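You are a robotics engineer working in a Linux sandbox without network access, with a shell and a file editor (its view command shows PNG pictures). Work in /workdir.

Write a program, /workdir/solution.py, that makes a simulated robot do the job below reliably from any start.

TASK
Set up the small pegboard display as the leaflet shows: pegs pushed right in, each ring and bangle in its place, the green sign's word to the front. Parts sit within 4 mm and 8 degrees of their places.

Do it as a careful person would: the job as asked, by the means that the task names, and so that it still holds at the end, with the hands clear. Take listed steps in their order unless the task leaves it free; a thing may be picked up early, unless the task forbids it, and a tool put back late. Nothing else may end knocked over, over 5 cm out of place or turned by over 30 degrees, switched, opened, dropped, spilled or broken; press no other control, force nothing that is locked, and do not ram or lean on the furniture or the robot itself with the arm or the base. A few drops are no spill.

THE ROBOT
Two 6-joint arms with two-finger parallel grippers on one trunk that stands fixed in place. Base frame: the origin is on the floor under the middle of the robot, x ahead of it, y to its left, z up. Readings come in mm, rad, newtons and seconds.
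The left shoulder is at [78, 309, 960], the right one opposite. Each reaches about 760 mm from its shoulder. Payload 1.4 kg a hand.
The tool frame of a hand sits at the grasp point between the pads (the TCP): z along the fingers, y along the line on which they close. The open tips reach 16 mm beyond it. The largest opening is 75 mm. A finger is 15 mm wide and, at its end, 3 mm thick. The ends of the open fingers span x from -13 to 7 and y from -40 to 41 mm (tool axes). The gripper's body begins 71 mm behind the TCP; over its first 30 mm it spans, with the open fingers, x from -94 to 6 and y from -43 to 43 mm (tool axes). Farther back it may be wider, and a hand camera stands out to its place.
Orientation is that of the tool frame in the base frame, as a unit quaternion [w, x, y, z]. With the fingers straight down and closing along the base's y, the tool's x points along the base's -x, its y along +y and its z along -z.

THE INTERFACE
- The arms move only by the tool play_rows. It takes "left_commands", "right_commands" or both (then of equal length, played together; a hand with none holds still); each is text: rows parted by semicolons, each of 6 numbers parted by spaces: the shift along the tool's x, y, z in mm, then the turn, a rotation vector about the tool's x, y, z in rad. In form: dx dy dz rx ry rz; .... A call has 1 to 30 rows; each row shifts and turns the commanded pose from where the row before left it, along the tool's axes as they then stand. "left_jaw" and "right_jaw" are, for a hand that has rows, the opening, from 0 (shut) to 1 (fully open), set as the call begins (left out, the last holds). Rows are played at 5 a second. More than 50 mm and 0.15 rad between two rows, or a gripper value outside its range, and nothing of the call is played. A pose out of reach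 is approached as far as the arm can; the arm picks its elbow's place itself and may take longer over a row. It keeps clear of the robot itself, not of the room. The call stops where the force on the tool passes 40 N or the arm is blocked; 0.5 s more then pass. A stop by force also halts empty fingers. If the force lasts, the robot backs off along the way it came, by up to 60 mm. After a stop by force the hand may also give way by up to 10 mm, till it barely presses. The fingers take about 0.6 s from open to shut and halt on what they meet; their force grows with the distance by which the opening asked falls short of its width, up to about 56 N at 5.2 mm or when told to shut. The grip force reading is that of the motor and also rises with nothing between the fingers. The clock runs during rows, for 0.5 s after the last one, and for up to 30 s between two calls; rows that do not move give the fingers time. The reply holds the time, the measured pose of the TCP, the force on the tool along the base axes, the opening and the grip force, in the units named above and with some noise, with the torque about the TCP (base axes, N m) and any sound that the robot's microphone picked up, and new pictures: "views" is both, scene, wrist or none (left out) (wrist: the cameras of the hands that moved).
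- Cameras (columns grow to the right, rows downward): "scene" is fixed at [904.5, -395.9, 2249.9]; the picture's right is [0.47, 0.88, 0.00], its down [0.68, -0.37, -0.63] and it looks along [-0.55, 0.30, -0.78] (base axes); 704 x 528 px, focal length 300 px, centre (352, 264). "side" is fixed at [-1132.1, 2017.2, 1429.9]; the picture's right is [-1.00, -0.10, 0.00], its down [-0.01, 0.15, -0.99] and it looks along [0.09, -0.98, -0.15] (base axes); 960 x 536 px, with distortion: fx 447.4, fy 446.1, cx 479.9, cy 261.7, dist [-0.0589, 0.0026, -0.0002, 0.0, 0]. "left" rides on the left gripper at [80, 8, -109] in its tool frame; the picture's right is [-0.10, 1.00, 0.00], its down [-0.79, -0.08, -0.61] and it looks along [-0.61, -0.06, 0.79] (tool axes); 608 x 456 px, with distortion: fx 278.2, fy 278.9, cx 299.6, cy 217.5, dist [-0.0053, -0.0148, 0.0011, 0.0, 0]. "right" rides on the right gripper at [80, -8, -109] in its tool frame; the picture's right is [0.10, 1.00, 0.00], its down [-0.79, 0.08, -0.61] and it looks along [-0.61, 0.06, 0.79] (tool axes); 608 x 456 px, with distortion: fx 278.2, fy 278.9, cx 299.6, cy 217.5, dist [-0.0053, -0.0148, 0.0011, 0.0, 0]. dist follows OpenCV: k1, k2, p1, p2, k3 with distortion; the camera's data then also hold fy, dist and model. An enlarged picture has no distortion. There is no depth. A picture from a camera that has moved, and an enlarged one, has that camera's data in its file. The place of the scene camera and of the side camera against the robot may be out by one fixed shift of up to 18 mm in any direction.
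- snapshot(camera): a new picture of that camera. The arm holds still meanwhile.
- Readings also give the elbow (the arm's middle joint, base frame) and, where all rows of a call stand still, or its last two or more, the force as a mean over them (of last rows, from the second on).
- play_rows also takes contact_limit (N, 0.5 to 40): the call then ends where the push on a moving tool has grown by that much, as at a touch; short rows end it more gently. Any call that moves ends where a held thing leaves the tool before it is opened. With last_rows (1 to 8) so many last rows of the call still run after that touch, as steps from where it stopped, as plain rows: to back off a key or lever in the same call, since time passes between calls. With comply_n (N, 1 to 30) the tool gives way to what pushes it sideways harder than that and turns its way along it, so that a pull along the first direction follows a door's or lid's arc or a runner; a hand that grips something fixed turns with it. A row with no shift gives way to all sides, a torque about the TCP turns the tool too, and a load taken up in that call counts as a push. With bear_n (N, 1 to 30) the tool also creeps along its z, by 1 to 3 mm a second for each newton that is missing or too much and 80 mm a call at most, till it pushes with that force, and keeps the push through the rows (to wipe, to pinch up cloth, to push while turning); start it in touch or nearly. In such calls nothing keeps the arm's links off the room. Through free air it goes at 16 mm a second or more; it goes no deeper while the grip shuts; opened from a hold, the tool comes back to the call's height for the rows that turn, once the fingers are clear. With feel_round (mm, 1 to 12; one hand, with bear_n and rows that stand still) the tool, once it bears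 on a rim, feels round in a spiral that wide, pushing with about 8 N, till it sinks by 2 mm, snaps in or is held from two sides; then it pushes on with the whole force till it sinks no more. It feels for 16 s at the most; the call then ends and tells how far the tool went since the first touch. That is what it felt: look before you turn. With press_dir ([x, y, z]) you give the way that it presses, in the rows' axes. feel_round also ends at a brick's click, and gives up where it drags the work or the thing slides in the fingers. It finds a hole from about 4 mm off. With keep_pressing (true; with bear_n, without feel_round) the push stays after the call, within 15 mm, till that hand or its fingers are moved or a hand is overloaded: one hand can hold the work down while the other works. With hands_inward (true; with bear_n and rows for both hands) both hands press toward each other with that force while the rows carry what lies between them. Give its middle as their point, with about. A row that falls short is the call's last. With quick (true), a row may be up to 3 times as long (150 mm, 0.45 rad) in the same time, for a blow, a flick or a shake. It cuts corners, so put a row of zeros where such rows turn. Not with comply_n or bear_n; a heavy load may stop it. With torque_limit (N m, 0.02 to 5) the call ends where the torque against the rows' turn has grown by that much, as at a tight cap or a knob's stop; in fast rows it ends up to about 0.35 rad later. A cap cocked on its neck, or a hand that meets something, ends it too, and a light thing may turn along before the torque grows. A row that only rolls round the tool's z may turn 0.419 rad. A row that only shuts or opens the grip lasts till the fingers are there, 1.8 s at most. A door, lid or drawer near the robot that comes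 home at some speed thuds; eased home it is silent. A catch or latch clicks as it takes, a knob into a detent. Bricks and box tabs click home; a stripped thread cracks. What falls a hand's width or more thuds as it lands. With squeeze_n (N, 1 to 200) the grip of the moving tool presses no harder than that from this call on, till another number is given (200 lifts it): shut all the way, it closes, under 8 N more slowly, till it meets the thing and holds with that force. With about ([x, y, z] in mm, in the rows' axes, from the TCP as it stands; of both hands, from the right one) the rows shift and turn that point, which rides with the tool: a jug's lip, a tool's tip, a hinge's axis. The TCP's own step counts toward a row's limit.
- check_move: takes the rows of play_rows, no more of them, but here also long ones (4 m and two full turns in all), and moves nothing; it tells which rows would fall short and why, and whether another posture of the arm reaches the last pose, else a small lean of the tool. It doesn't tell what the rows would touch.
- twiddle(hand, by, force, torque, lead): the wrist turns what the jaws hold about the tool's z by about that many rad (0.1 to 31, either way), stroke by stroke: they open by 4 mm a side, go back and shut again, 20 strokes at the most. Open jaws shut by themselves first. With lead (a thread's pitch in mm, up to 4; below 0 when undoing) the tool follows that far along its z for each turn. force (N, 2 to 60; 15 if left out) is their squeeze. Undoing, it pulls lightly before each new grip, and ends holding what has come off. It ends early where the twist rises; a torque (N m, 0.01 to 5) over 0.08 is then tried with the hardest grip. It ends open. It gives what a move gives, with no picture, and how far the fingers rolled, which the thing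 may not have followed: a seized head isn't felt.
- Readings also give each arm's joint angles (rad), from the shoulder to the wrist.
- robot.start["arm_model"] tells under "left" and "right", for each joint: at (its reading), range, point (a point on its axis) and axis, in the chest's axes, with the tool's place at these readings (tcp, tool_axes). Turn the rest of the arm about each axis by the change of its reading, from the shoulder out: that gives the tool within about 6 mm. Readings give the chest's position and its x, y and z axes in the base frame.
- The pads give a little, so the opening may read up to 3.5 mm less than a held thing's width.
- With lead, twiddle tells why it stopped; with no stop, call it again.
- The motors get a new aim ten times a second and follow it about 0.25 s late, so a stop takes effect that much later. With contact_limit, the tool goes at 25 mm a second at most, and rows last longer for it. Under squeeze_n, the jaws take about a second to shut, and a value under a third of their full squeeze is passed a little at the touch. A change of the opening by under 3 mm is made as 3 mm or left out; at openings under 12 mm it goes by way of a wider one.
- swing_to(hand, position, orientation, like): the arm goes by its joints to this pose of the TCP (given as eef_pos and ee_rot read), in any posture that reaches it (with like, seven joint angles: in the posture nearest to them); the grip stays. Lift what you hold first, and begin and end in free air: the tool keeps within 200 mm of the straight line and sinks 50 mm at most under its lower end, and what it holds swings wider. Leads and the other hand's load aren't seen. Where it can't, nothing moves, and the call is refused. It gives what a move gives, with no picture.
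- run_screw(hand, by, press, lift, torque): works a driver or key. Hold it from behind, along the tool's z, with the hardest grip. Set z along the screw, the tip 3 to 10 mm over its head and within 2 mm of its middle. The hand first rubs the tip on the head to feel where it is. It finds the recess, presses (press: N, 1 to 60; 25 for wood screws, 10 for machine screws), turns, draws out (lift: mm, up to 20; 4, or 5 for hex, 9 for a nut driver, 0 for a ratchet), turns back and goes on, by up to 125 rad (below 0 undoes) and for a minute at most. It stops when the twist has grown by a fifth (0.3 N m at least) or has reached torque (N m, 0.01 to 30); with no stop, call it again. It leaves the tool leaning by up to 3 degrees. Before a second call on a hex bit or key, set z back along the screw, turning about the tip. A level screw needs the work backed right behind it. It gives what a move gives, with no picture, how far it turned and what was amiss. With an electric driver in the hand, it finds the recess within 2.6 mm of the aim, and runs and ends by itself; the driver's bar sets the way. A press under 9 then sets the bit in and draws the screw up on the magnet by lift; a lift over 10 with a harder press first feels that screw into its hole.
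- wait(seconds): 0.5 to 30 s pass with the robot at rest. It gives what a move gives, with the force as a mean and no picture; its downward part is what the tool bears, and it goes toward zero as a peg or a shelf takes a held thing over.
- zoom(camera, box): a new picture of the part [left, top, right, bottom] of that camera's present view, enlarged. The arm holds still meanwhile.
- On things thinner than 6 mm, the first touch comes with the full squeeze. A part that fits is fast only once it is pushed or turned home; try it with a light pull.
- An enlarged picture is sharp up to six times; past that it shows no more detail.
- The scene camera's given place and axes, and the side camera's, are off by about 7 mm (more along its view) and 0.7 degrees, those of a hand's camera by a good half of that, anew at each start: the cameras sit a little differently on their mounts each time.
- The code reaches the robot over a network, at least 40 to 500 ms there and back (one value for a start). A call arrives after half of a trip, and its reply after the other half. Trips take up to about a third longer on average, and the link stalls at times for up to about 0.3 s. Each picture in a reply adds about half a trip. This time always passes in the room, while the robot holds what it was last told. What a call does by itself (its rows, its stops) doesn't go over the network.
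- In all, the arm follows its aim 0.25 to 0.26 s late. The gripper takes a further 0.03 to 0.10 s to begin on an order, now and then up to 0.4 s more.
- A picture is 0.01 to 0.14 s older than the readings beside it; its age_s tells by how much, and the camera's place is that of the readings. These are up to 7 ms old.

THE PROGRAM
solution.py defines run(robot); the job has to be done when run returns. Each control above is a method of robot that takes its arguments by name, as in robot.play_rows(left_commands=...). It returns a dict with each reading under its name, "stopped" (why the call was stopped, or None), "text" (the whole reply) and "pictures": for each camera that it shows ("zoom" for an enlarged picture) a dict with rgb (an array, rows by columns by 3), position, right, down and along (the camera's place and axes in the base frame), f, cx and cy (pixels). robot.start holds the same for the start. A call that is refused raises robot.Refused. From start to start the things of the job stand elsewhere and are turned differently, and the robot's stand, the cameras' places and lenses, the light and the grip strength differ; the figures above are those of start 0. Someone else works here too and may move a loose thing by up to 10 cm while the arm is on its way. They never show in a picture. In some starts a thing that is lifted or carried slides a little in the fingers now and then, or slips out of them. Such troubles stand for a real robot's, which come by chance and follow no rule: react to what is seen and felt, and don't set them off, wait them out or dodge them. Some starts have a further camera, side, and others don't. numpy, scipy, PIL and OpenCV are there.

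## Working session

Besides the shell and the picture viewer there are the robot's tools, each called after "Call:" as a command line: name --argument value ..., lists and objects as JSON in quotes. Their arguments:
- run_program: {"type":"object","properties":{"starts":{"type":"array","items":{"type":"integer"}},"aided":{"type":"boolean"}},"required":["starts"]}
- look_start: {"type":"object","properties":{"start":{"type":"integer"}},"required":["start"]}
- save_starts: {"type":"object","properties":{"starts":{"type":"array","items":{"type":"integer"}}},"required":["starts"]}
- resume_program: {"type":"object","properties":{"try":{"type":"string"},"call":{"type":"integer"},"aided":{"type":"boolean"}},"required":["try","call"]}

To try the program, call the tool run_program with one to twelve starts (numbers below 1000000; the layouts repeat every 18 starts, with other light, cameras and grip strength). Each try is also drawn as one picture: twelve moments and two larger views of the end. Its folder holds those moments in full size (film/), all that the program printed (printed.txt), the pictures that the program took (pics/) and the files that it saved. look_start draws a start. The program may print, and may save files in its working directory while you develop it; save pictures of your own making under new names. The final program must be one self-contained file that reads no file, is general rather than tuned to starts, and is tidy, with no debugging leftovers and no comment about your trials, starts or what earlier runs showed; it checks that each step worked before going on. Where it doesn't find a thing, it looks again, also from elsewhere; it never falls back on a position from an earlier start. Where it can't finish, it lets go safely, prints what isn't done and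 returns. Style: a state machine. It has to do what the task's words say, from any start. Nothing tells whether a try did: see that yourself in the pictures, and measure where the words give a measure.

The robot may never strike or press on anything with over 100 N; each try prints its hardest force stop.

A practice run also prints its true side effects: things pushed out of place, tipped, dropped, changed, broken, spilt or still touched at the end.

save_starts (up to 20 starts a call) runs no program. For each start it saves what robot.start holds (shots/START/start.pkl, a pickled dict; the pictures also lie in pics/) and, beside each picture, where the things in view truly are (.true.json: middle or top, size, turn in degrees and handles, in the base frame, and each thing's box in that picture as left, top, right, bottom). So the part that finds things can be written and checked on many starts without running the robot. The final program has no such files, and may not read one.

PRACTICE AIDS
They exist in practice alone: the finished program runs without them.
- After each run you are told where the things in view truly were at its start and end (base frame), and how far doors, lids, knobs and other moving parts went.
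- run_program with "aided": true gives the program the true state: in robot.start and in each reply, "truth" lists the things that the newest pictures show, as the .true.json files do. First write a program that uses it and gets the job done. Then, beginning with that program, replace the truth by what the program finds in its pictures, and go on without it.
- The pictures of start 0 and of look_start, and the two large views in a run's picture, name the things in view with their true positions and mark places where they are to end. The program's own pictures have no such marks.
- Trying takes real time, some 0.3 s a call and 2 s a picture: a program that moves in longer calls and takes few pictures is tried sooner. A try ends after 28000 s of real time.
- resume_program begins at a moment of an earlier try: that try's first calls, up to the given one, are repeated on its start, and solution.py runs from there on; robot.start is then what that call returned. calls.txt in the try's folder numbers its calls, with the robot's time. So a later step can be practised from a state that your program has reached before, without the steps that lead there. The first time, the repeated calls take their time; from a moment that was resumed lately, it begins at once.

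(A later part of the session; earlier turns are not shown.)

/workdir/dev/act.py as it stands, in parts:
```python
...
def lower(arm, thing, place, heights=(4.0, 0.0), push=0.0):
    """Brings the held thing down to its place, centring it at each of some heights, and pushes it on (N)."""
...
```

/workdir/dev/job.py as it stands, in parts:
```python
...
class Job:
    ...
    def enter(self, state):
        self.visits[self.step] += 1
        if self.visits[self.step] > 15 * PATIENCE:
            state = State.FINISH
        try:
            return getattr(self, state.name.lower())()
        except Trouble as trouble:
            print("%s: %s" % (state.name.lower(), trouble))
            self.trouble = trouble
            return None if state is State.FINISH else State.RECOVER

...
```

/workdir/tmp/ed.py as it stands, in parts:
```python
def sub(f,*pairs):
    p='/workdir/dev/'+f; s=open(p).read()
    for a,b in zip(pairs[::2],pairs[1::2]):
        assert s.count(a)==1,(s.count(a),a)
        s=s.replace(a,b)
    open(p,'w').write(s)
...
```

```bash
cd /workdir/tmp && export OMP_NUM_THREADS=1 OPENBLAS_NUM_THREADS=1; cat dry.py | head -80; (timeout 500 python dry.py 4 > d0.txt 2>&1 &) ; timeout 500 python dry.py 11 > d1.txt 2>&1; sleep 15; tail -3 d0.txt d1.txt
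```

```text
"dry run: ideal fake robot, perfect perception"
from ow import *
import job,act,core,traceback
from job import *
def send(s,commands,**o):
    COUNT[0]+=1
    commands=np.clip(commands,LOW+.004,HIGH-.004)
    s.rows(commands); q=commands[-1]; before=s.read
    r=q-s.bias-s.effort(q)/STIFFNESS; d=r-s.read; s.read=s.read+np.sign(d)*np.maximum(np.abs(d)-BAND,0)
    s.way=np.clip(s.way+(s.read-before)/.003,-1,1)
    if 'jaw' in o: s.gap=o['jaw']
    return True
COUNT=[0,0]
Arm.send=send
def sync(s): s.bias*=0; s.synchronous=True; s.command=forward(s.stand,s.aim(s.read))
Arm.synchronise=sync
class Pic:
    def corrected(s,by): return s
def pic(arm,points=None): COUNT[1]+=1; return Pic()
for m in(job,act): m.picture=pic; m.sight=m.track=lambda *a,**k:True
def holds(arm,grip): arm.gap=grip.width; return True
job.holds=act.holds=holds
job.seat_peg=lambda bench,arm,peg,place: move(arm,place()@shift(z=-3)@inv(peg.local))
_un=job.unload
def unl(a): J.last=a.q[2]; _un(a)
job.unload=unl
_lc=Transfer.least_cost
def lc(s):
    c=_lc(s); J.me.log.append('{%.1f}'%c); return c
Transfer.least_cost=lc
class J(Job):
    def sink_board(s,*a): pass
    def search(s): return s.resume()
    def __init__(s,L):
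        b,A,_=world(L%18); arms=iter(A); job.Arm=lambda r,n:next(arms); Job.__init__(s,None); job.Arm=Arm
        J.me=s; s.L=L; s.bench=b; s.steps=leaflet(b); s.log=[]; s.rnd=np.random.default_rng(L)
        for a in A: a.base=shift(*s.rnd.normal(0,4,3)*(L>17))@a.base
        for a in s.arms: a.read=a.to_read(parked(a)); a.command=forward(a.stand,a.read)
    def enter(s,state):
        t=time.time()
        try: n=getattr(s,state.name.lower())()
        except Trouble as e:
            s.log.append('TROUBLE %s %s: %s @%s'%(state.name,s.step and s.step.thing.kind,e,[f.name for f in traceback.extract_tb(e.__traceback__)][1:])); pickle.dump((s.__dict__,state),open('dry%d.pkl'%s.L,'wb'))
            if s.step is None: return None
            th=s.step.thing
            s.trouble=e
            if s.troubles[s.step]<(8 if s.aside is not None else 3): return State.RECOVER
            if s.aside is not None or state in(State.PREPARE,State.SLIDE): return None
            for a in s.arms: unload(a); s.exits[a]=[]; a.read=a.to_read(parked(a)); a.command=forward(a.stand,a.read)
            th.put(s.step.place,s.step.host); s.step.done=True; return State.CHOOSE
        th=s.step.thing if s.step else None; r=s.rnd.uniform(-1,1,6)
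        if state in(State.PICK,State.HAND_OVER) and th.holder:
            k={'bangle':(2,.6,2,2.5,2.5,1),'peg':(1,.3,1,2,4,0)}.get(th.family,(1.5,.3,1.5,1,2,1))*r
            th.local=pose(rot(np.radians(k[3:])),k[:3])@th.local
        if state is State.PLACE and th.kind=='board' and s.goal.final: s.bench.foot.put(s.bench.foot.pose@shift(-8+5*r[0],(6+5*r[1])*side_of(s.bench.foot.pose))@turn("z",(1.2+1.5*r[2])*side_of(s.bench.foot.pose)))
        if state is State.SLIDE: s.bench.foot.put(s.bench.foot.pose@shift(3*r[0],3*r[1])@turn('z',r[2]))
        if state is State.PLACE and s.goal.final and th.kind in('ring','cone','sign','board'): s.log.append('q%.1f'%s.last)
        if state is State.PICK and th.holder: s.log.append('| %s%s:%s%d'%('~' if s.aside is not None else '',th.kind,th.holder.name[0],(GRIPS[th.family]+RIGHTING.get(th.family,[])).index(th.grip)))
        if state is State.HAND_OVER: s.log.append('>')
        if state is State.SLIDE: s.log.append('slide%s'%spot_of(s.bench.foot.pose).round().tolist())
        if state is State.PLACE and not s.goal.final: s.log.append('rest%s'%th.pose[:2,3].round().astype(int).tolist())
        if time.time()-t>15: s.log.append('(%s %.0fs)'%(state.name,time.time()-t))
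        if len(s.log)>150: return None
        return n
for L in map(int,sys.argv[1:]):
    t0=time.time(); COUNT[:]=0,0; j=J(L)
    try: j.run(State.PREPARE)
    except Exception: traceback.print_exc()
    import re
    print('L%d'%L,re.sub(r'\| peg:\w+ > ','',' '.join(j.log)).replace('TROUBLE','\n   TROUBLE').replace(', ',',').replace('.0','').replace('| ','').replace(' rest',''),COUNT,'%.0fs %dMB'%(time.time()-t0,__import__('resource').getrusage(0).ru_maxrss/1000),flush=True)tail: option used in invalid context -- 3
```

```bash
cd /workdir/tmp && cat d0.txt d1.txt; cat full.sh; cat ../dev/dbg.py
```

```text
L4 ~shelf:l2[594,338] ~sign:l2[356,184] slide[527,45,23] board:l2 q1.3 shelf:l10 > cone:r7 {4.2}[356,114] ring:r6 q1.5 cone:l3 q1.5 cone:r7 {3.9}[425,-124] {3.9} cone:l2 {3.9}[580,254] {3.9} cone:l1 {3.9} q1.3 {3.3} ring:r6[356,114] {3.3} ring:l6[594,212] {3.3} ring:l0 q1.1 orange:r7 teal:r9 pink:r0 purple:r2[453,-108] purple:l3 sign:l3 q1.1 [640, 271] 115s 204MB
L11 (PREPARE 15s) slide[478,-7,11] board:l2 q1.3 shelf:l2[258,240] shelf:r11 > cone:r6 {2.9}[230,184] {2.9} cone:l2 {2.9} q1.6 {2.7} cone:r2 {2.7} q1.7 {2.2} ring:r5[230,184] {2.2} ring:l0 q1.5 {2.1} ring:r5[244,184] {2.1} ring:l0 q1.3 orange:r0 teal:r0 pink:l3 purple:l4 sign:l4 q1.3 [573, 247] 103s 205MB
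#!/bin/bash
# usage: full.sh 'stop expression'
cat > /workdir/solution.py <<EOT
import sys; sys.path.insert(0,'/workdir/dev')
from dbg import *
def run(robot):
    begin(robot,lambda j,s: $1)
EOT
"development only: logs, marks and resumes"
import os; os.environ["OMP_NUM_THREADS"]=os.environ["OPENBLAS_NUM_THREADS"]="1"
import sys,os,time,pickle,traceback,json,glob; sys.path.insert(0,'/workdir/tmp')
import core,see,find,plan,act,job
from job import *
from rec import Rec
cv2.setNumThreads(1)
G=type('G',(),dict(E=None,robot=None,job=None,t0=time.time(),pic=0,stop=None,fits=[]))
SAVE_SIGHTS=True
NAME={'foot':'display foot','board':'small pegboard','shelf':'ring shelf','peg':'display peg','cone':'ring cone','ring':'wide band ring','bangle':'resin bangle','sign':'header sign'}
def _lost(s,thing,text='the %s is not where it was'): Trouble.__init__(s,text%getattr(thing,'kind','?')); s.thing=thing
Lost.__init__=_lost
def P(*a):
    with open('log.txt','a') as f: print('[%d]'%G.robot.n,*a,file=f)
def truth_of(thing,T=None):
    T=thing.pose if T is None else T
    c=[t for t in (G.robot.truth or []) if t['name']==NAME[thing.family] and 'centre' in t]
    if not c or G.E is None: return None
    p=apply(G.E,T[:3,3]); t=min(c,key=lambda t:np.linalg.norm(p-t['centre']))
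    return t,p-t['centre']
def align(bench):
    src=[];dst=[]; G.E=np.eye(4)
    f=truth_of(bench.foot)
    if f is None: G.E=None; return
    G.E=pose(p=-f[1])
    for it in range(3):
        src=[];dst=[]
        for th in bench.things:
            r=truth_of(th)
            if r is not None and np.linalg.norm(r[1])<(16,6,3)[it] and th.kind!='board': src.append(th.pose[:3,3]); dst.append(r[0]['centre'])
        if len(src)<3: return
        src=np.array(src);dst=np.array(dst); a=src-src.mean(0); b=dst-dst.mean(0)
        R=turn('z',np.degrees(np.arctan2((a[:,0]*b[:,1]-a[:,1]*b[:,0]).sum(),(a[:,:2]*b[:,:2]).sum())))
        G.E=pose(p=dst.mean(0)*[1,1,0])@R@pose(p=-src.mean(0)*[1,1,0])
    P('aligned',len(src),np.abs(apply(G.E,src)-dst).max(0))
_fit=see.careful_fit
def fit_(*a,**k):
    f=_fit(*a,**k); G.fits=G.fits[-8:]+[(f,a[:8])]; return f
act.careful_fit=fit_
_sight=act.sight
def sight_(bench,thing,views,*a,**k):
    T0=thing.pose; G.fits=[]; ok=_sight(bench,thing,views,*a,**k); f,args=min(G.fits,key=lambda x:np.abs(x[0].pose-thing.pose).sum()); r=truth_of(thing,f.pose); v=views[-1]
    fr=thing.holder.pose if thing.holder else np.eye(4)
    d=fr[:3,:3].T@(f.pose[:3,3]-T0[:3,3]); w=np.degrees(fr[:3,:3].T@log(f.pose[:3,:3]@T0[:3,:3].T))
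    P('  sight',thing.kind,'held' if thing.holder else '','' if ok else 'FAILED','sup %.2f/%.2f n %d'%(f.support,f.edges,f.seen),'d',d.round(1),w.round(1),'' if r is None else 'err %s'%r[1].round(1))
    if not hasattr(v,'im'): v.im=v.rgb[...,::-1].copy(); v.no=G.robot.n
    p,px,n,b=outline(args[0],f.pose,v,args[6] if len(args)>6 else ())
    for u in px: cv2.circle(v.im,(int(u[0]*8),int(u[1]*8)),8,(0,0,255) if thing.holder else (0,255,0),-1,cv2.LINE_AA,3)
    cv2.imwrite('s%04d.jpg'%v.no,v.im)
    if SAVE_SIGHTS:
        import copy,types
        w=copy.copy(v); w.arm=types.SimpleNamespace(grey=v.arm.grey,name=v.arm.name); w.blurs={}; del w.im
        w.rgb=cv2.imencode('.png',v.rgb,[cv2.IMWRITE_PNG_COMPRESSION,1])[1]; w.open=cv2.imencode('.png',v.open)[1]
        os.makedirs('sights',exist_ok=True)
        pickle.dump(dict(view=w,kind=thing.kind,args=args[:3]+(None,)+args[4:],pose=f.pose,held=bool(thing.holder),truth=r and r[0],E=G.E),open('sights/%d_%s.pkl'%(v.no,thing.kind),'wb'))
    return ok
act.sight=job.sight=sight_
_sunk=act.sunk
def sunk_(peg,view,place):
    r=_sunk(peg,view,place); P('  sunk %.1f'%r,apply(inv(place),apply(peg.pose,(0,0,38.8)))-[0,0,21.5],'tilt',np.degrees(inv(place)[:2,:3]@peg.pose[:3,2]).round(1)); return r
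act.sunk=sunk_
_settle=Arm.settle
def settle_(s,*a,**k):
    n=G.robot.n; r=_settle(s,*a,**k); P('  settle %.2f in %d'%(r,G.robot.n-n)); return r
Arm.settle=settle_
_take=Arm.take
def take_(s,r):
    x=[l for l in r['text'].split('\n') if l.strip() and not l.startswith(('clock','left_','right_','chest','head','truth')) and 'joints allow' not in l and 'stops so far' not in l]
    if r['stopped'] or x: P('  !',s.name,r['stopped'],' '.join(x)[:300])
    return _take(s,r)
Arm.take=take_
_grip=Arm.grip
def grip_(s,gap,*a,**k):
    _grip(s,gap,*a,**k)
    if gap==0: P('  grip',s.name,s.gap)
Arm.grip=grip_
def ALL(t): return GRIPS[t.family]+RIGHTING.get(t.family,[])
def statics(j): return (j.bench.clutter+[a.postures for a in j.arms]) if j.bench else []
def mark(j,state):
    if j.bench is None: return
    st=statics(j)
    if not os.path.exists('static.pkl'): pickle.dump((st,G.robot.start),open('static.pkl','wb'))
    class Pk(pickle.Pickler):
        def persistent_id(s,o):
            if o is G.robot: return 'robot'
            for k,x in enumerate(st):
                if o is x: return k
    for a in j.arms: a.reply=None
    os.makedirs('marks',exist_ok=True)
    f='marks/%d.pkl'%G.robot.n
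    if not os.path.exists(f): Pk(open(f,'wb')).dump((j,state,G.E))
def unmark(folder,call,robot=None):
    st,start=pickle.load(open(folder+'/static.pkl','rb'))
    class U(pickle.Unpickler):
        def persistent_load(s,o): return robot if o=='robot' else st[o]
    j,state,E=U(open('%s/marks/%d.pkl'%(folder,call),'rb')).load()
    same=lambda t,g:next((h for h in ALL(t) if g is not None and np.allclose(h.pose,g.pose) and h.places==g.places),g)
    for t in j.bench.things: t.shape=KINDS[t.kind][0]; t.grip=same(t,t.grip); t.visited=getattr(t,'visited',[]); t.missed=getattr(t,'missed',[]); t.failures=getattr(t,'failures',0)
    if j.meeting and j.step and j.meeting[1]: j.meeting[1]=same(j.step.thing,j.meeting[1])
    j.visits=getattr(j,'visits',Counter()); j.untidy=getattr(j,'untidy',[])
    for s in j.steps: s.pushes=getattr(s,'pushes',0); s.early=getattr(s,'early',False); s.rests=getattr(s,'rests',0)
    return j,state,E,start
_enter=Job.enter
def enter_(j,state):
    mark(j,state); t=time.process_time()
    if G.stop and G.stop(j,state): return None
    P(state.name,j.step.thing.kind if j.step else '','%.0fs'%(time.time()-G.t0))
    n=_enter(j,state)
    if n is State.RECOVER: P('  TROUBLE',j.trouble,[f.name for f in traceback.extract_tb(j.trouble.__traceback__)][1:]); j.trouble.__traceback__=None
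    if state is State.SURVEY and j.bench: align(j.bench); P('foot',spot_of(j.bench.foot.pose))
    th=j.step.thing if j.step else None
    if state is State.INSPECT: P('  inspect',' '.join('%s %.1f/%.0f'%(s.thing.kind,*s.misfit()) for s in j.steps if s.placed))
    if state is State.PICK and th.holder: P('  by',th.holder.name,ALL(th).index(th.grip))
    if state is State.CHECK: P('  misfit %.1f mm %.1f deg'%j.step.misfit(),(inv(j.step.host.pose)@th.pose-j.step.local)[:3,3])
    if state is State.SLIDE: P('  foot',spot_of(j.bench.foot.pose),'goal',j.course[-1])
    return n
Job.enter=enter_
def begin(robot,stop=None):
    G.robot=Rec(robot); G.stop=stop; G.job=Job(G.robot)
    try: G.job.run()
    finally: G.robot.save()
def resume(robot,folder,call,stop=None,before=None):
    G.robot=Rec(robot); G.stop=stop
    G.job,state,G.E,G.robot.start=unmark('/workdir/runs/'+folder,call,G.robot); G.robot.n=call
    if before: state=before(G.job) or state
    try: G.job.run(state)
    finally: G.robot.save()
```

```bash
cd /workdir && sed -n 215,635p dev/core.py
```

```text
    def crossing(self, eye, points):
        """Where the lines from the eye (0) to the points (1) enter and leave the box."""
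        start = apply(inv(self.pose), eye)
        way = apply(inv(self.pose), points) - start
        way = np.where(np.abs(way) < 1e-9, 1e-9, way)
        a, b = (-self.half - start) / way, (self.half - start) / way
        return np.maximum(np.minimum(a, b).max(1), 0), np.minimum(np.maximum(a, b).min(1), 0.995)

    def hides(self, eye, points):
        """Which points have the solid between them and the eye."""
        return np.less(*self.crossing(eye, points))


class Can(Box):
    """A cylinder about z, which may have a bore."""
    bore = -np.inf

    def bored(self, radius):
        self.bore = radius
        return self

    def beyond(self, local):
        r = np.hypot(local[..., 0], local[..., 1])
        return np.stack([np.maximum(r - self.half[0], self.bore - r), np.abs(local[..., 2]) - self.half[2]], -1)

    def hides(self, eye, points):
        hit = super().hides(eye, points)
        if hit.any():
            along = np.linspace(*self.crossing(eye, points[hit]), 24)[..., None]
            hit[hit] = (self.distance(eye + along * (points[hit] - eye)) < 0).any(0)
        return hit


def distances(centres, radii, solids):
    """Least distance of spheres (..., n) from each of the solids (..., k); far ones count as 30 mm away."""
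    flat = centres.reshape(-1, len(radii), 3)
    low, high = flat.min(0) - radii[:, None] - 30, flat.max(0) + radii[:, None] + 30
    found = np.full(centres.shape[:-2] + (len(solids),), 30.0)
    for k, solid in enumerate(solids):
        near = np.all((solid.high > low) & (solid.low < high), 1)
        if near.any():
            found[..., k] = (solid.distance(centres[..., near, :]) - radii[near]).min(-1)
    return found


def least_distance(centres, radii, solids):
    return distances(centres, radii, solids).min(-1, initial=30.0)


def ball_gap(a, r, b, s):
    """Least distance between two sets of spheres (..., n, 3)."""
    square = (a ** 2).sum(-1)[..., None] + (b ** 2).sum(-1)[..., None, :] - 2 * a @ np.swapaxes(b, -1, -2)
    return (np.sqrt(np.maximum(square, 0)) - r[:, None] - s).min((-1, -2))


TRUNK = [Box(shift(0, 0, 830), (162, 520, 28)), Box(shift(-60, 0, 1200), (55, 70, 330)),
         Box(shift(60, 300, 900), (50, 50, 65)), Box(shift(60, -300, 900), (50, 50, 65))]
# What the trunk's platform hides from a camera.
PLATFORM = Box(shift(0, 0, 830), (188, 520, 28))


# ---------------------------------------------------------------- one arm

class Trouble(Exception):
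    """A step could not be done as planned."""


BAND = np.array([3.0, 12.5, 6.0, 11.0, 7.5, 5.5]) / 1000
STIFFNESS = np.array([80.0, 80.0, 80.0, 10.0, 10.0, 10.0])
# The largest steady offset (rad) between a joint's command and its reading that comes about in free air.
BIAS = 0.036
SWEEP = np.array([1.0, 1.0, 1.0, 0.7, 0.5, 0.3])


class Arm:
    """One arm. Poses given to it and taken from it are true ones: readings plus the calibrated errors."""

    def __init__(self, robot, name):
        self.robot, self.name = robot, name
        self.sign = 1 if name == "left" else -1
        self.base = self.stand = shift(60.0, 300.0 * self.sign, round(robot.start["chest position"][2]))
        self.offset, self.play, self.flex = np.zeros(6), np.zeros(6), np.zeros(6)
        self.bias, self.free_bias, self.way = np.zeros(6), np.zeros(6), np.zeros(6)
        self.other, self.read, self.grey = None, None, np.zeros(3)
        self.load, self.forces, self.routes, self.synchronous = np.zeros((0, 4)), {}, 0, True
        self.update(robot.start)
        self.command = forward(self.stand, self.read)
        picture = robot.start["pictures"][name]
        self.mount = inv(self.command) @ camera_pose(picture)

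    def update(self, reply):
        q = np.array(reply[self.name + "_joint angles"])[JOINTS]
        if self.name == "left":
            q = q * [-1, 1, 1, 1, -1, -1] + [0, 0, 0, 0, np.pi, 0]
        w, x, y, z = reply[self.name + "_ee_rot"]
        T = forward(self.stand, q)
        miss = np.r_[reply[self.name + "_eef_pos"] - T[:3, 3],
                     log(Rotation.from_quat([x, y, z, w]).as_matrix() @ T[:3, :3].T)]
        weight = np.array([10, 10, 10, 1500, 1500, 1500.0])
        rows = np.vstack([jacobian(self.stand, q) * weight[:, None], np.eye(6) * 2500])
        q = q + np.linalg.lstsq(rows, np.r_[miss * weight, np.zeros(6)], rcond=None)[0]
        if self.read is not None:
            self.way = np.clip(self.way + (q - self.read) / 0.003, -1, 1)
        self.read = q
        self.gap = reply[self.name + "_finger_gap"]
        self.force = np.array(reply.get(self.name + "_mean force", reply[self.name + "_force"]))

    def effort(self, q):
        """Joint torques (N m) for the forces that the tool is to exert: (point of the tool, force) by name."""
        points, axes, T = chain(self.base, q)
        torque = np.zeros(np.shape(q))
        for point, force in self.forces.values():
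            torque += (np.cross((T[..., :3, :3] @ point + T[..., :3, 3])[..., None, :] - points, force) * axes).sum(-1)
        return torque / 1000

    def strain(self, q, way, effort=None):
        """The side of its backlash that each joint lies on, and the torque on it."""
        torque = gravity(self.base, q) - (self.effort(q) if effort is None else effort)
        return np.clip(torque / [0.1, 0.1, 0.1, 0.03, 0.03, 0.03] - way, -1, 1), torque

    def error(self, q, way, effort=None):
        side, torque = self.strain(q, way, effort)
        return self.offset + self.play * side + self.flex * torque

    def aim(self, read):
        """The command under which the joints stay at these readings."""
        return read + self.bias + self.effort(read) / STIFFNESS

    @property
    def lag(self):
        """How far the command lies beyond what holds the joints where they are."""
        return inverse(self.stand, self.command) - self.aim(self.read)

    @property
    def q(self):
        return self.read + self.error(self.read, self.way)

    @property
    def pose(self):
        return forward(self.base, self.q)

    def to_read(self, q, way=0.0):
        return q - self.error(q, way)

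    def solve(self, T):
        return inverse(self.base, T)

    def room(self, q):
        """How far true joint angles q are from the limits, which hold for the readings."""
        return slack(self.to_read(q))

    def clearances(self, q, solids, gap=None, load=None):
        """Distances (mm) of the arm and what it holds from the table, the trunk, its own shoulder and each solid."""
        balls = hand_balls(self.gap if gap is None else gap)
        centres, radii = arm_balls(self.base, q, np.vstack([balls, self.load if load is None else load]))
        table, others = (centres[..., 2] - radii).min(-1) - TABLE + 3, distances(centres, radii, solids)
        centres, radii = arm_balls(self.stand, self.to_read(q), balls)
        trunk = least_distance(centres[..., 4:, :], radii[4:] + 14 * (radii[4:] > 35), TRUNK)
        own = ball_gap(centres[..., len(LINKS):, :], balls[:, 3], centres[..., :2, :], radii[:2])
        return np.concatenate([np.stack([table, trunk, own], -1), others], -1)

    def clearance(self, q, solids, gap=None, load=None):
        return self.clearances(q, solids, gap, load).min(-1)

    def apart(self, q, gap=None, load=None, other=None):
        """Least distance from the other arm."""
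        load = self.load if load is None else load
        mine, r = arm_balls(self.base, q, np.vstack([hand_balls(self.gap if gap is None else gap), load]))
        o = self.other
        theirs, s = arm_balls(o.base, o.q if other is None else other, np.vstack([hand_balls(o.gap), o.load]))
        return ball_gap(mine, r, theirs, s)

    def route(self, goal, solids, margin=18.0, upright=None):
        """A free way through joint space to the goal, as a list of corners."""
        start = self.q

        def free(q):
            return np.c_[self.clearances(q, solids), self.apart(q) - 15]

        ends = np.array([start, goal])
        near = free(ends) - 2

        def tipped(q):
            """Whether an axis of the tool that is to stay upright leans much, and more than at the ends."""
            if upright is None:
                return np.zeros(len(q), bool)
            rises = forward(self.base, np.vstack([ends, q]))[:, 2, :3] @ upright
            return rises[2:] < min(0.9, rises[:2].min() - 0.05)

        def advance(a, b):
            """The farthest free point on the straight way from a to b."""
            line = np.linspace(a, b, int(np.abs(b - a).max() / 0.025) + 2)
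            for first in range(1, len(line), 24):
                q = line[first:first + 24]
                need = np.minimum(margin, (near + 60 * np.abs(q[:, None] - ends).max(-1, keepdims=True)).min(1))
                barred = np.any(free(q) < need, 1) | tipped(q)
                if barred.any():
                    return line[max(first + barred.argmax() - 3, 0)]
            return b

        def grow(tree, aim):
            way = min(tree, key=lambda w: np.linalg.norm((w[-1] - aim) * SWEEP))
            tree.append(way + [advance(way[-1], aim)])
            return tree[-1]

        def shortened(way):
            """Leaves out the corners that are not needed."""
            if len(way) < 3:
                return way
            k = next(k for k in range(len(way) - 1, 0, -1) if k == 1 or advance(way[0], way[k]) is way[k])
            return way[:1] + shortened(way[k:])

        if advance(start, goal) is goal:
            return [goal]
        random = np.random.default_rng(self.routes)
        trees, self.routes = [[[start]], [[goal]]], self.routes + 1
        for spread in np.minimum(np.geomspace(0.15, 7.0, 48), 1):
            vias = start + (goal - start) * random.uniform(0, 1, (60, 1)) + random.normal(0, spread, (60, 6))
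            shifted = np.tile(forward(self.base, ends), (30, 1, 1))
            shifted[:, :3, 3] += random.normal((-50, 0, 120), 150, (60, 3)) * (spread + 0.15)
            if upright is not None:
                turns = Rotation.from_rotvec(random.normal(0, 0.5 + spread, (60, 1)) * UP)
                shifted[:, :3, :3] = turns.as_matrix() @ shifted[:, :3, :3]
            vias = random.permutation(np.vstack([vias, self.solve(shifted)]))
            vias = vias[(self.room(vias) > 0.05) & (free(vias).min(1) > margin + 2) & ~tipped(vias)]
            for k, via in enumerate(vias[:30]):
                out = grow(trees[k % 2], via)
                back = grow(trees[1 - k % 2], out[-1])
                if back[-1] is out[-1]:
                    way = (out + back[-2::-1])[::1 - 2 * (k % 2)]
                    halves = [q for a, b in zip(way, way[1:]) for q in (a, (a + b) / 2)]
                    return shortened(halves + [goal])[1:]
            margin = max(margin - 0.5, 10.0)
        raise Trouble("no free way for the %s arm" % self.name)

    def rows(self, commands):
        """Text rows that take the commanded pose through the given commanded joint angles."""
        text, self.played = [], [self.command]
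        for T in forward(self.stand, np.clip(commands, LOW + 0.004, HIGH - 0.004)):
            step = inv(self.command) @ T
            row = np.r_[step[:3, 3].round(3), log(step[:3, :3]).round(6)]
            self.command = self.command @ pose(rot(row[3:]), row[:3])
            self.played.append(self.command)
            text.append(" ".join("%.6f" % v for v in row))
        return "; ".join(text)

    def spaced(self, commands, step, start=None):
        """Commanded joint angles, evenly spaced so that no row is longer than the step."""
        path = [inverse(self.stand, self.command) if start is None else start]
        for q in commands:
            path += list(np.linspace(path[-1], q, int(np.abs(q - path[-1]).max() / 0.01) + 2)[1:])
        path = np.array(path)
        T = forward(self.stand, path)
        travel = np.linalg.norm(np.diff(T[:, :3, 3], axis=0), axis=1) / step
        swing = np.linalg.norm(np.diff(T[:, :3, :3], axis=0), axis=(1, 2)) / np.sqrt(2) / 0.12
        length = np.r_[0, np.cumsum(np.maximum(np.maximum(travel, swing), np.abs(np.diff(path, axis=0)).max(1) / 0.15))]
        n = max(1, int(np.ceil(length[-1])))
        ticks = np.arange(1, n + 1, dtype=float)
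        if n > 2:
            ticks = np.r_[0.4, ticks[:-1], n - 0.5, n - 0.15, n]
        return np.stack([np.interp(ticks * length[-1] / n, length, path[:, j]) for j in range(6)], -1)

    def primed(self, commands, step):
        """Like spaced, but the first command, which takes up the slack of the joints, gets rows of its own."""
        return np.vstack([self.spaced(commands[:1], 20.0), self.spaced(commands, step, commands[0])])

    def send(self, commands, **options):
        """Plays commanded joint angles; tells whether all of them ran."""
        if "jaw" in options:
            options[self.name + "_jaw"] = float(np.clip(options.pop("jaw") / 75.0, 0, 1))
        for first in range(0, len(commands), 30):
            options[self.name + "_commands"] = self.rows(commands[first:first + 30])
            try:
                reply = self.robot.play_rows(**options)
            except self.robot.Refused as refusal:
                self.command = self.played[0]
                raise Trouble("the %s arm refuses: %s" % (self.name, refusal))
            if not self.take(reply):
                return False
        return True

    def take(self, reply):
        self.update(reply)
        self.other.update(reply)
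        self.reply = reply
        self.synchronous &= np.linalg.norm(self.force) < 19
        if reply["stopped"] or "reach" in reply["text"]:
            self.command, self.synchronous = forward(self.stand, self.read), False
            return False
        return True

    def synchronise(self):
        """After a stop or a hard push the robot's commanded pose is known only roughly; this sets it anew."""
        self.bias = self.free_bias = np.clip(self.bias, -BIAS / 3, BIAS / 3)
        self.command = forward(self.stand, self.aim(self.read))
        x, y, z, w = Rotation.from_matrix(self.command[:3, :3]).as_quat()
        try:
            reply = self.robot.swing_to(hand=self.name, position=self.command[:3, 3].tolist(), orientation=[w, x, y, z],
                                        like=self.reply[self.name + "_joint angles"])
        except self.robot.Refused:
            return
        self.synchronous = self.take(reply)

    def learn(self, change):
        """Corrects the steady offsets of the joints."""
        self.bias = np.clip(self.bias + change, -BIAS, BIAS)
        self.synchronous &= np.abs(self.bias).max() < BIAS

    def lead(self, path):
        """Commands for the start and the end of each step of a path: each joint is led in the way that it goes."""
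        way, last, commands = self.way.copy(), self.q, []
        for q in path:
            way = np.clip(way + (q - last) / 0.003, -1, 1)
            commands += [self.aim(self.to_read(end, way)) + BAND * way for end in (last, q)]
            last = q
        return commands, way

    def follow(self, path, step=35.0, learn=0.5, **options):
        """Moves through true joint angles; tells whether it got to the end without a stop."""
        dense = [self.q]
        for q in path:
            dense += list(np.linspace(dense[-1], q, int(np.abs(q - dense[-1]).max() / 0.03) + 2)[1:])
        commands, way = self.lead(dense[1:])
        before = self.read
        if not self.send(self.primed(commands, step), **options):
            return False
        sure = (np.abs(way) == 1) & (np.abs(self.read - before) > 0.01)
        self.learn(np.where(sure, learn * (self.lag - BAND * way), 0))
        self.way = np.where(sure, way, self.way)
        return True

    def line(self, goal, step=20.0, **options):
        """Moves the tool straight to a pose."""
        path = self.solve(np.array(between(self.pose, goal, 8.0, 0.05)))
        if self.room(path).min() < min(-0.02, self.room(self.q) - 0.02):
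            raise Trouble("the %s arm does not reach" % self.name)
        return self.follow(path, step, **options)

    def go(self, goal, solids, step=40.0, **options):
        """Moves by a free way to a pose or to true joint angles."""
        goal = self.solve(goal) if np.ndim(goal) == 2 else np.asarray(goal, float)
        if self.room(goal) < -0.02:
            raise Trouble("the %s arm does not reach" % self.name)
        self.escape(solids)
        for _ in range(2):
            if not self.follow(self.route(goal, solids, **options), step):
                break
            short = self.short_of(forward(self.base, goal))
            if (short or not self.synchronous) and self.clearance(self.q, solids) > 15:
                self.synchronise()
            if not short:
                self.free_bias = self.bias
                return
        raise Trouble("the %s arm was held up on its way" % self.name)

    def short_of(self, goal):
        return np.linalg.norm(self.pose[:3, 3] - goal[:3, 3]) > 28

    def escape(self, solids):
        """Steps straight away from what the arm is touching or nearly touching."""
        for _ in range(4):
            T = self.pose
            back = -T[:3, 2]
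            ways = unit(np.array([UP, back, UP + back, (-1, 0, 0), (-1, 0, 1), (0, 1, 1), (0, -1, 1), (1, 0, 1)]))
            q = self.solve(np.array([[moved(T, d * way) for d in (0, 5, 10, 16)] for way in ways]))
            free = np.minimum(self.clearance(q, solids), 12) - 100 * (self.room(q) < min(0, self.room(self.q)) - 0.01)
            k = int(free.sum(1).argmax())
            if free[k, 0] > 3 or free[k, -1] < free[k, 0] + 2 or not self.line(moved(T, 16 * ways[k]), 8.0):
                return

    def rest(self, rows=0, **options):
        """Takes the lead off all joints, so that friction holds the arm where it is, and waits for some rows."""
        return self.send(list(self.spaced([self.aim(self.read)], 10.0)) + [self.aim(self.read)] * rows, **options)

    def settle(self, goal, point=(0, 0, 0), tolerance=0.7, lever=40.0, weights=None, tries=14):
        """Nudges single joints until a point of the tool is where the goal pose has it."""
        scale = np.diag([1, 1, 1, lever, lever, lever])
        if weights is not None:
            scale[:3, :3] = weights
        extra, misses = np.full(6, -0.002), []
        for _ in range(tries):
            T = self.pose
            here = apply(T, point)
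            miss = scale @ np.r_[apply(goal, point) - here, log(goal[:3, :3] @ T[:3, :3].T)]
            misses.append(np.linalg.norm(miss))
            if misses[-1] < tolerance or (len(misses) > 4 and min(misses[-4:]) > max(0.8 * misses[-5], 2.0)):
                break
            rows = scale @ jacobian(self.base, self.q, here)
            choices = []
            for mask in SUBSETS:
                step = np.zeros(6)
                step[mask] = np.linalg.lstsq(rows[:, mask], miss, rcond=None)[0]
                noise = (0.0012 * np.linalg.norm(rows[:, mask])) ** 2
                choices.append((np.sum((miss - rows @ step) ** 2) + 0.5 * noise + 1e3 * step @ step, step))
            step = min(choices, key=lambda c: c[0])[1]
            way, before = np.sign(step), self.read
            backlash = self.error(before, np.where(way == 0, self.way, way)) - self.error(before, self.way)
            commands = [self.aim(before + part - backlash) + way * (BAND + extra) for part in (0, step)]
            if not self.send(self.primed(commands, 10.0)):
                return np.inf
            went = (self.read - before) * way
            short = np.abs(step - backlash) - went
            extra += np.where(way != 0, np.clip(np.where(went < 0.0005, 0.002, 0.5 * short), -0.002, 0.003), 0)
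            self.learn(np.where((way != 0) & (went > 0.001), 0.25 * (self.lag - BAND * way), 0))
        else:
            T = self.pose
            miss = scale @ np.r_[apply(goal, point) - apply(T, point), log(goal[:3, :3] @ T[:3, :3].T)]
        return np.linalg.norm(miss)

    def grip(self, gap, squeeze=200, rows=5):
        """Sets the fingers while the arm stands still."""
        self.rest(rows, jaw=gap, squeeze_n=squeeze)


SUBSETS = [np.array([bool(n >> j & 1) for j in range(6)]) for n in range(1, 64)]


def camera_pose(picture):
    axes = np.array([picture["right"], picture["down"], picture["along"]]).T
    return pose(Rotation.from_matrix(axes).as_matrix(), picture["position"])
```

```bash
cd /workdir/tmp && cat > e1.py <<'EOF'
from ed import *
sub('job.py','''        except Trouble as trouble:
            print("%s: %s" % (state.name.lower(), trouble))''','''        except (Trouble, ValueError, IndexError) as trouble:
            # The latter two come from a fit or a plan that has had nothing to go by.
            print("%s: %s" % (state.name.lower(), trouble))''')
EOF
python e1.py && cp -r ../dev dev_084 && bash full.sh 'False' && cat ../solution.py; df -h /workdir | tail -1
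```

```text
import sys; sys.path.insert(0,'/workdir/dev')
from dbg import *
def run(robot):
    begin(robot,lambda j,s: False)
/dev/vda        252G   34G   48G  42% /
```

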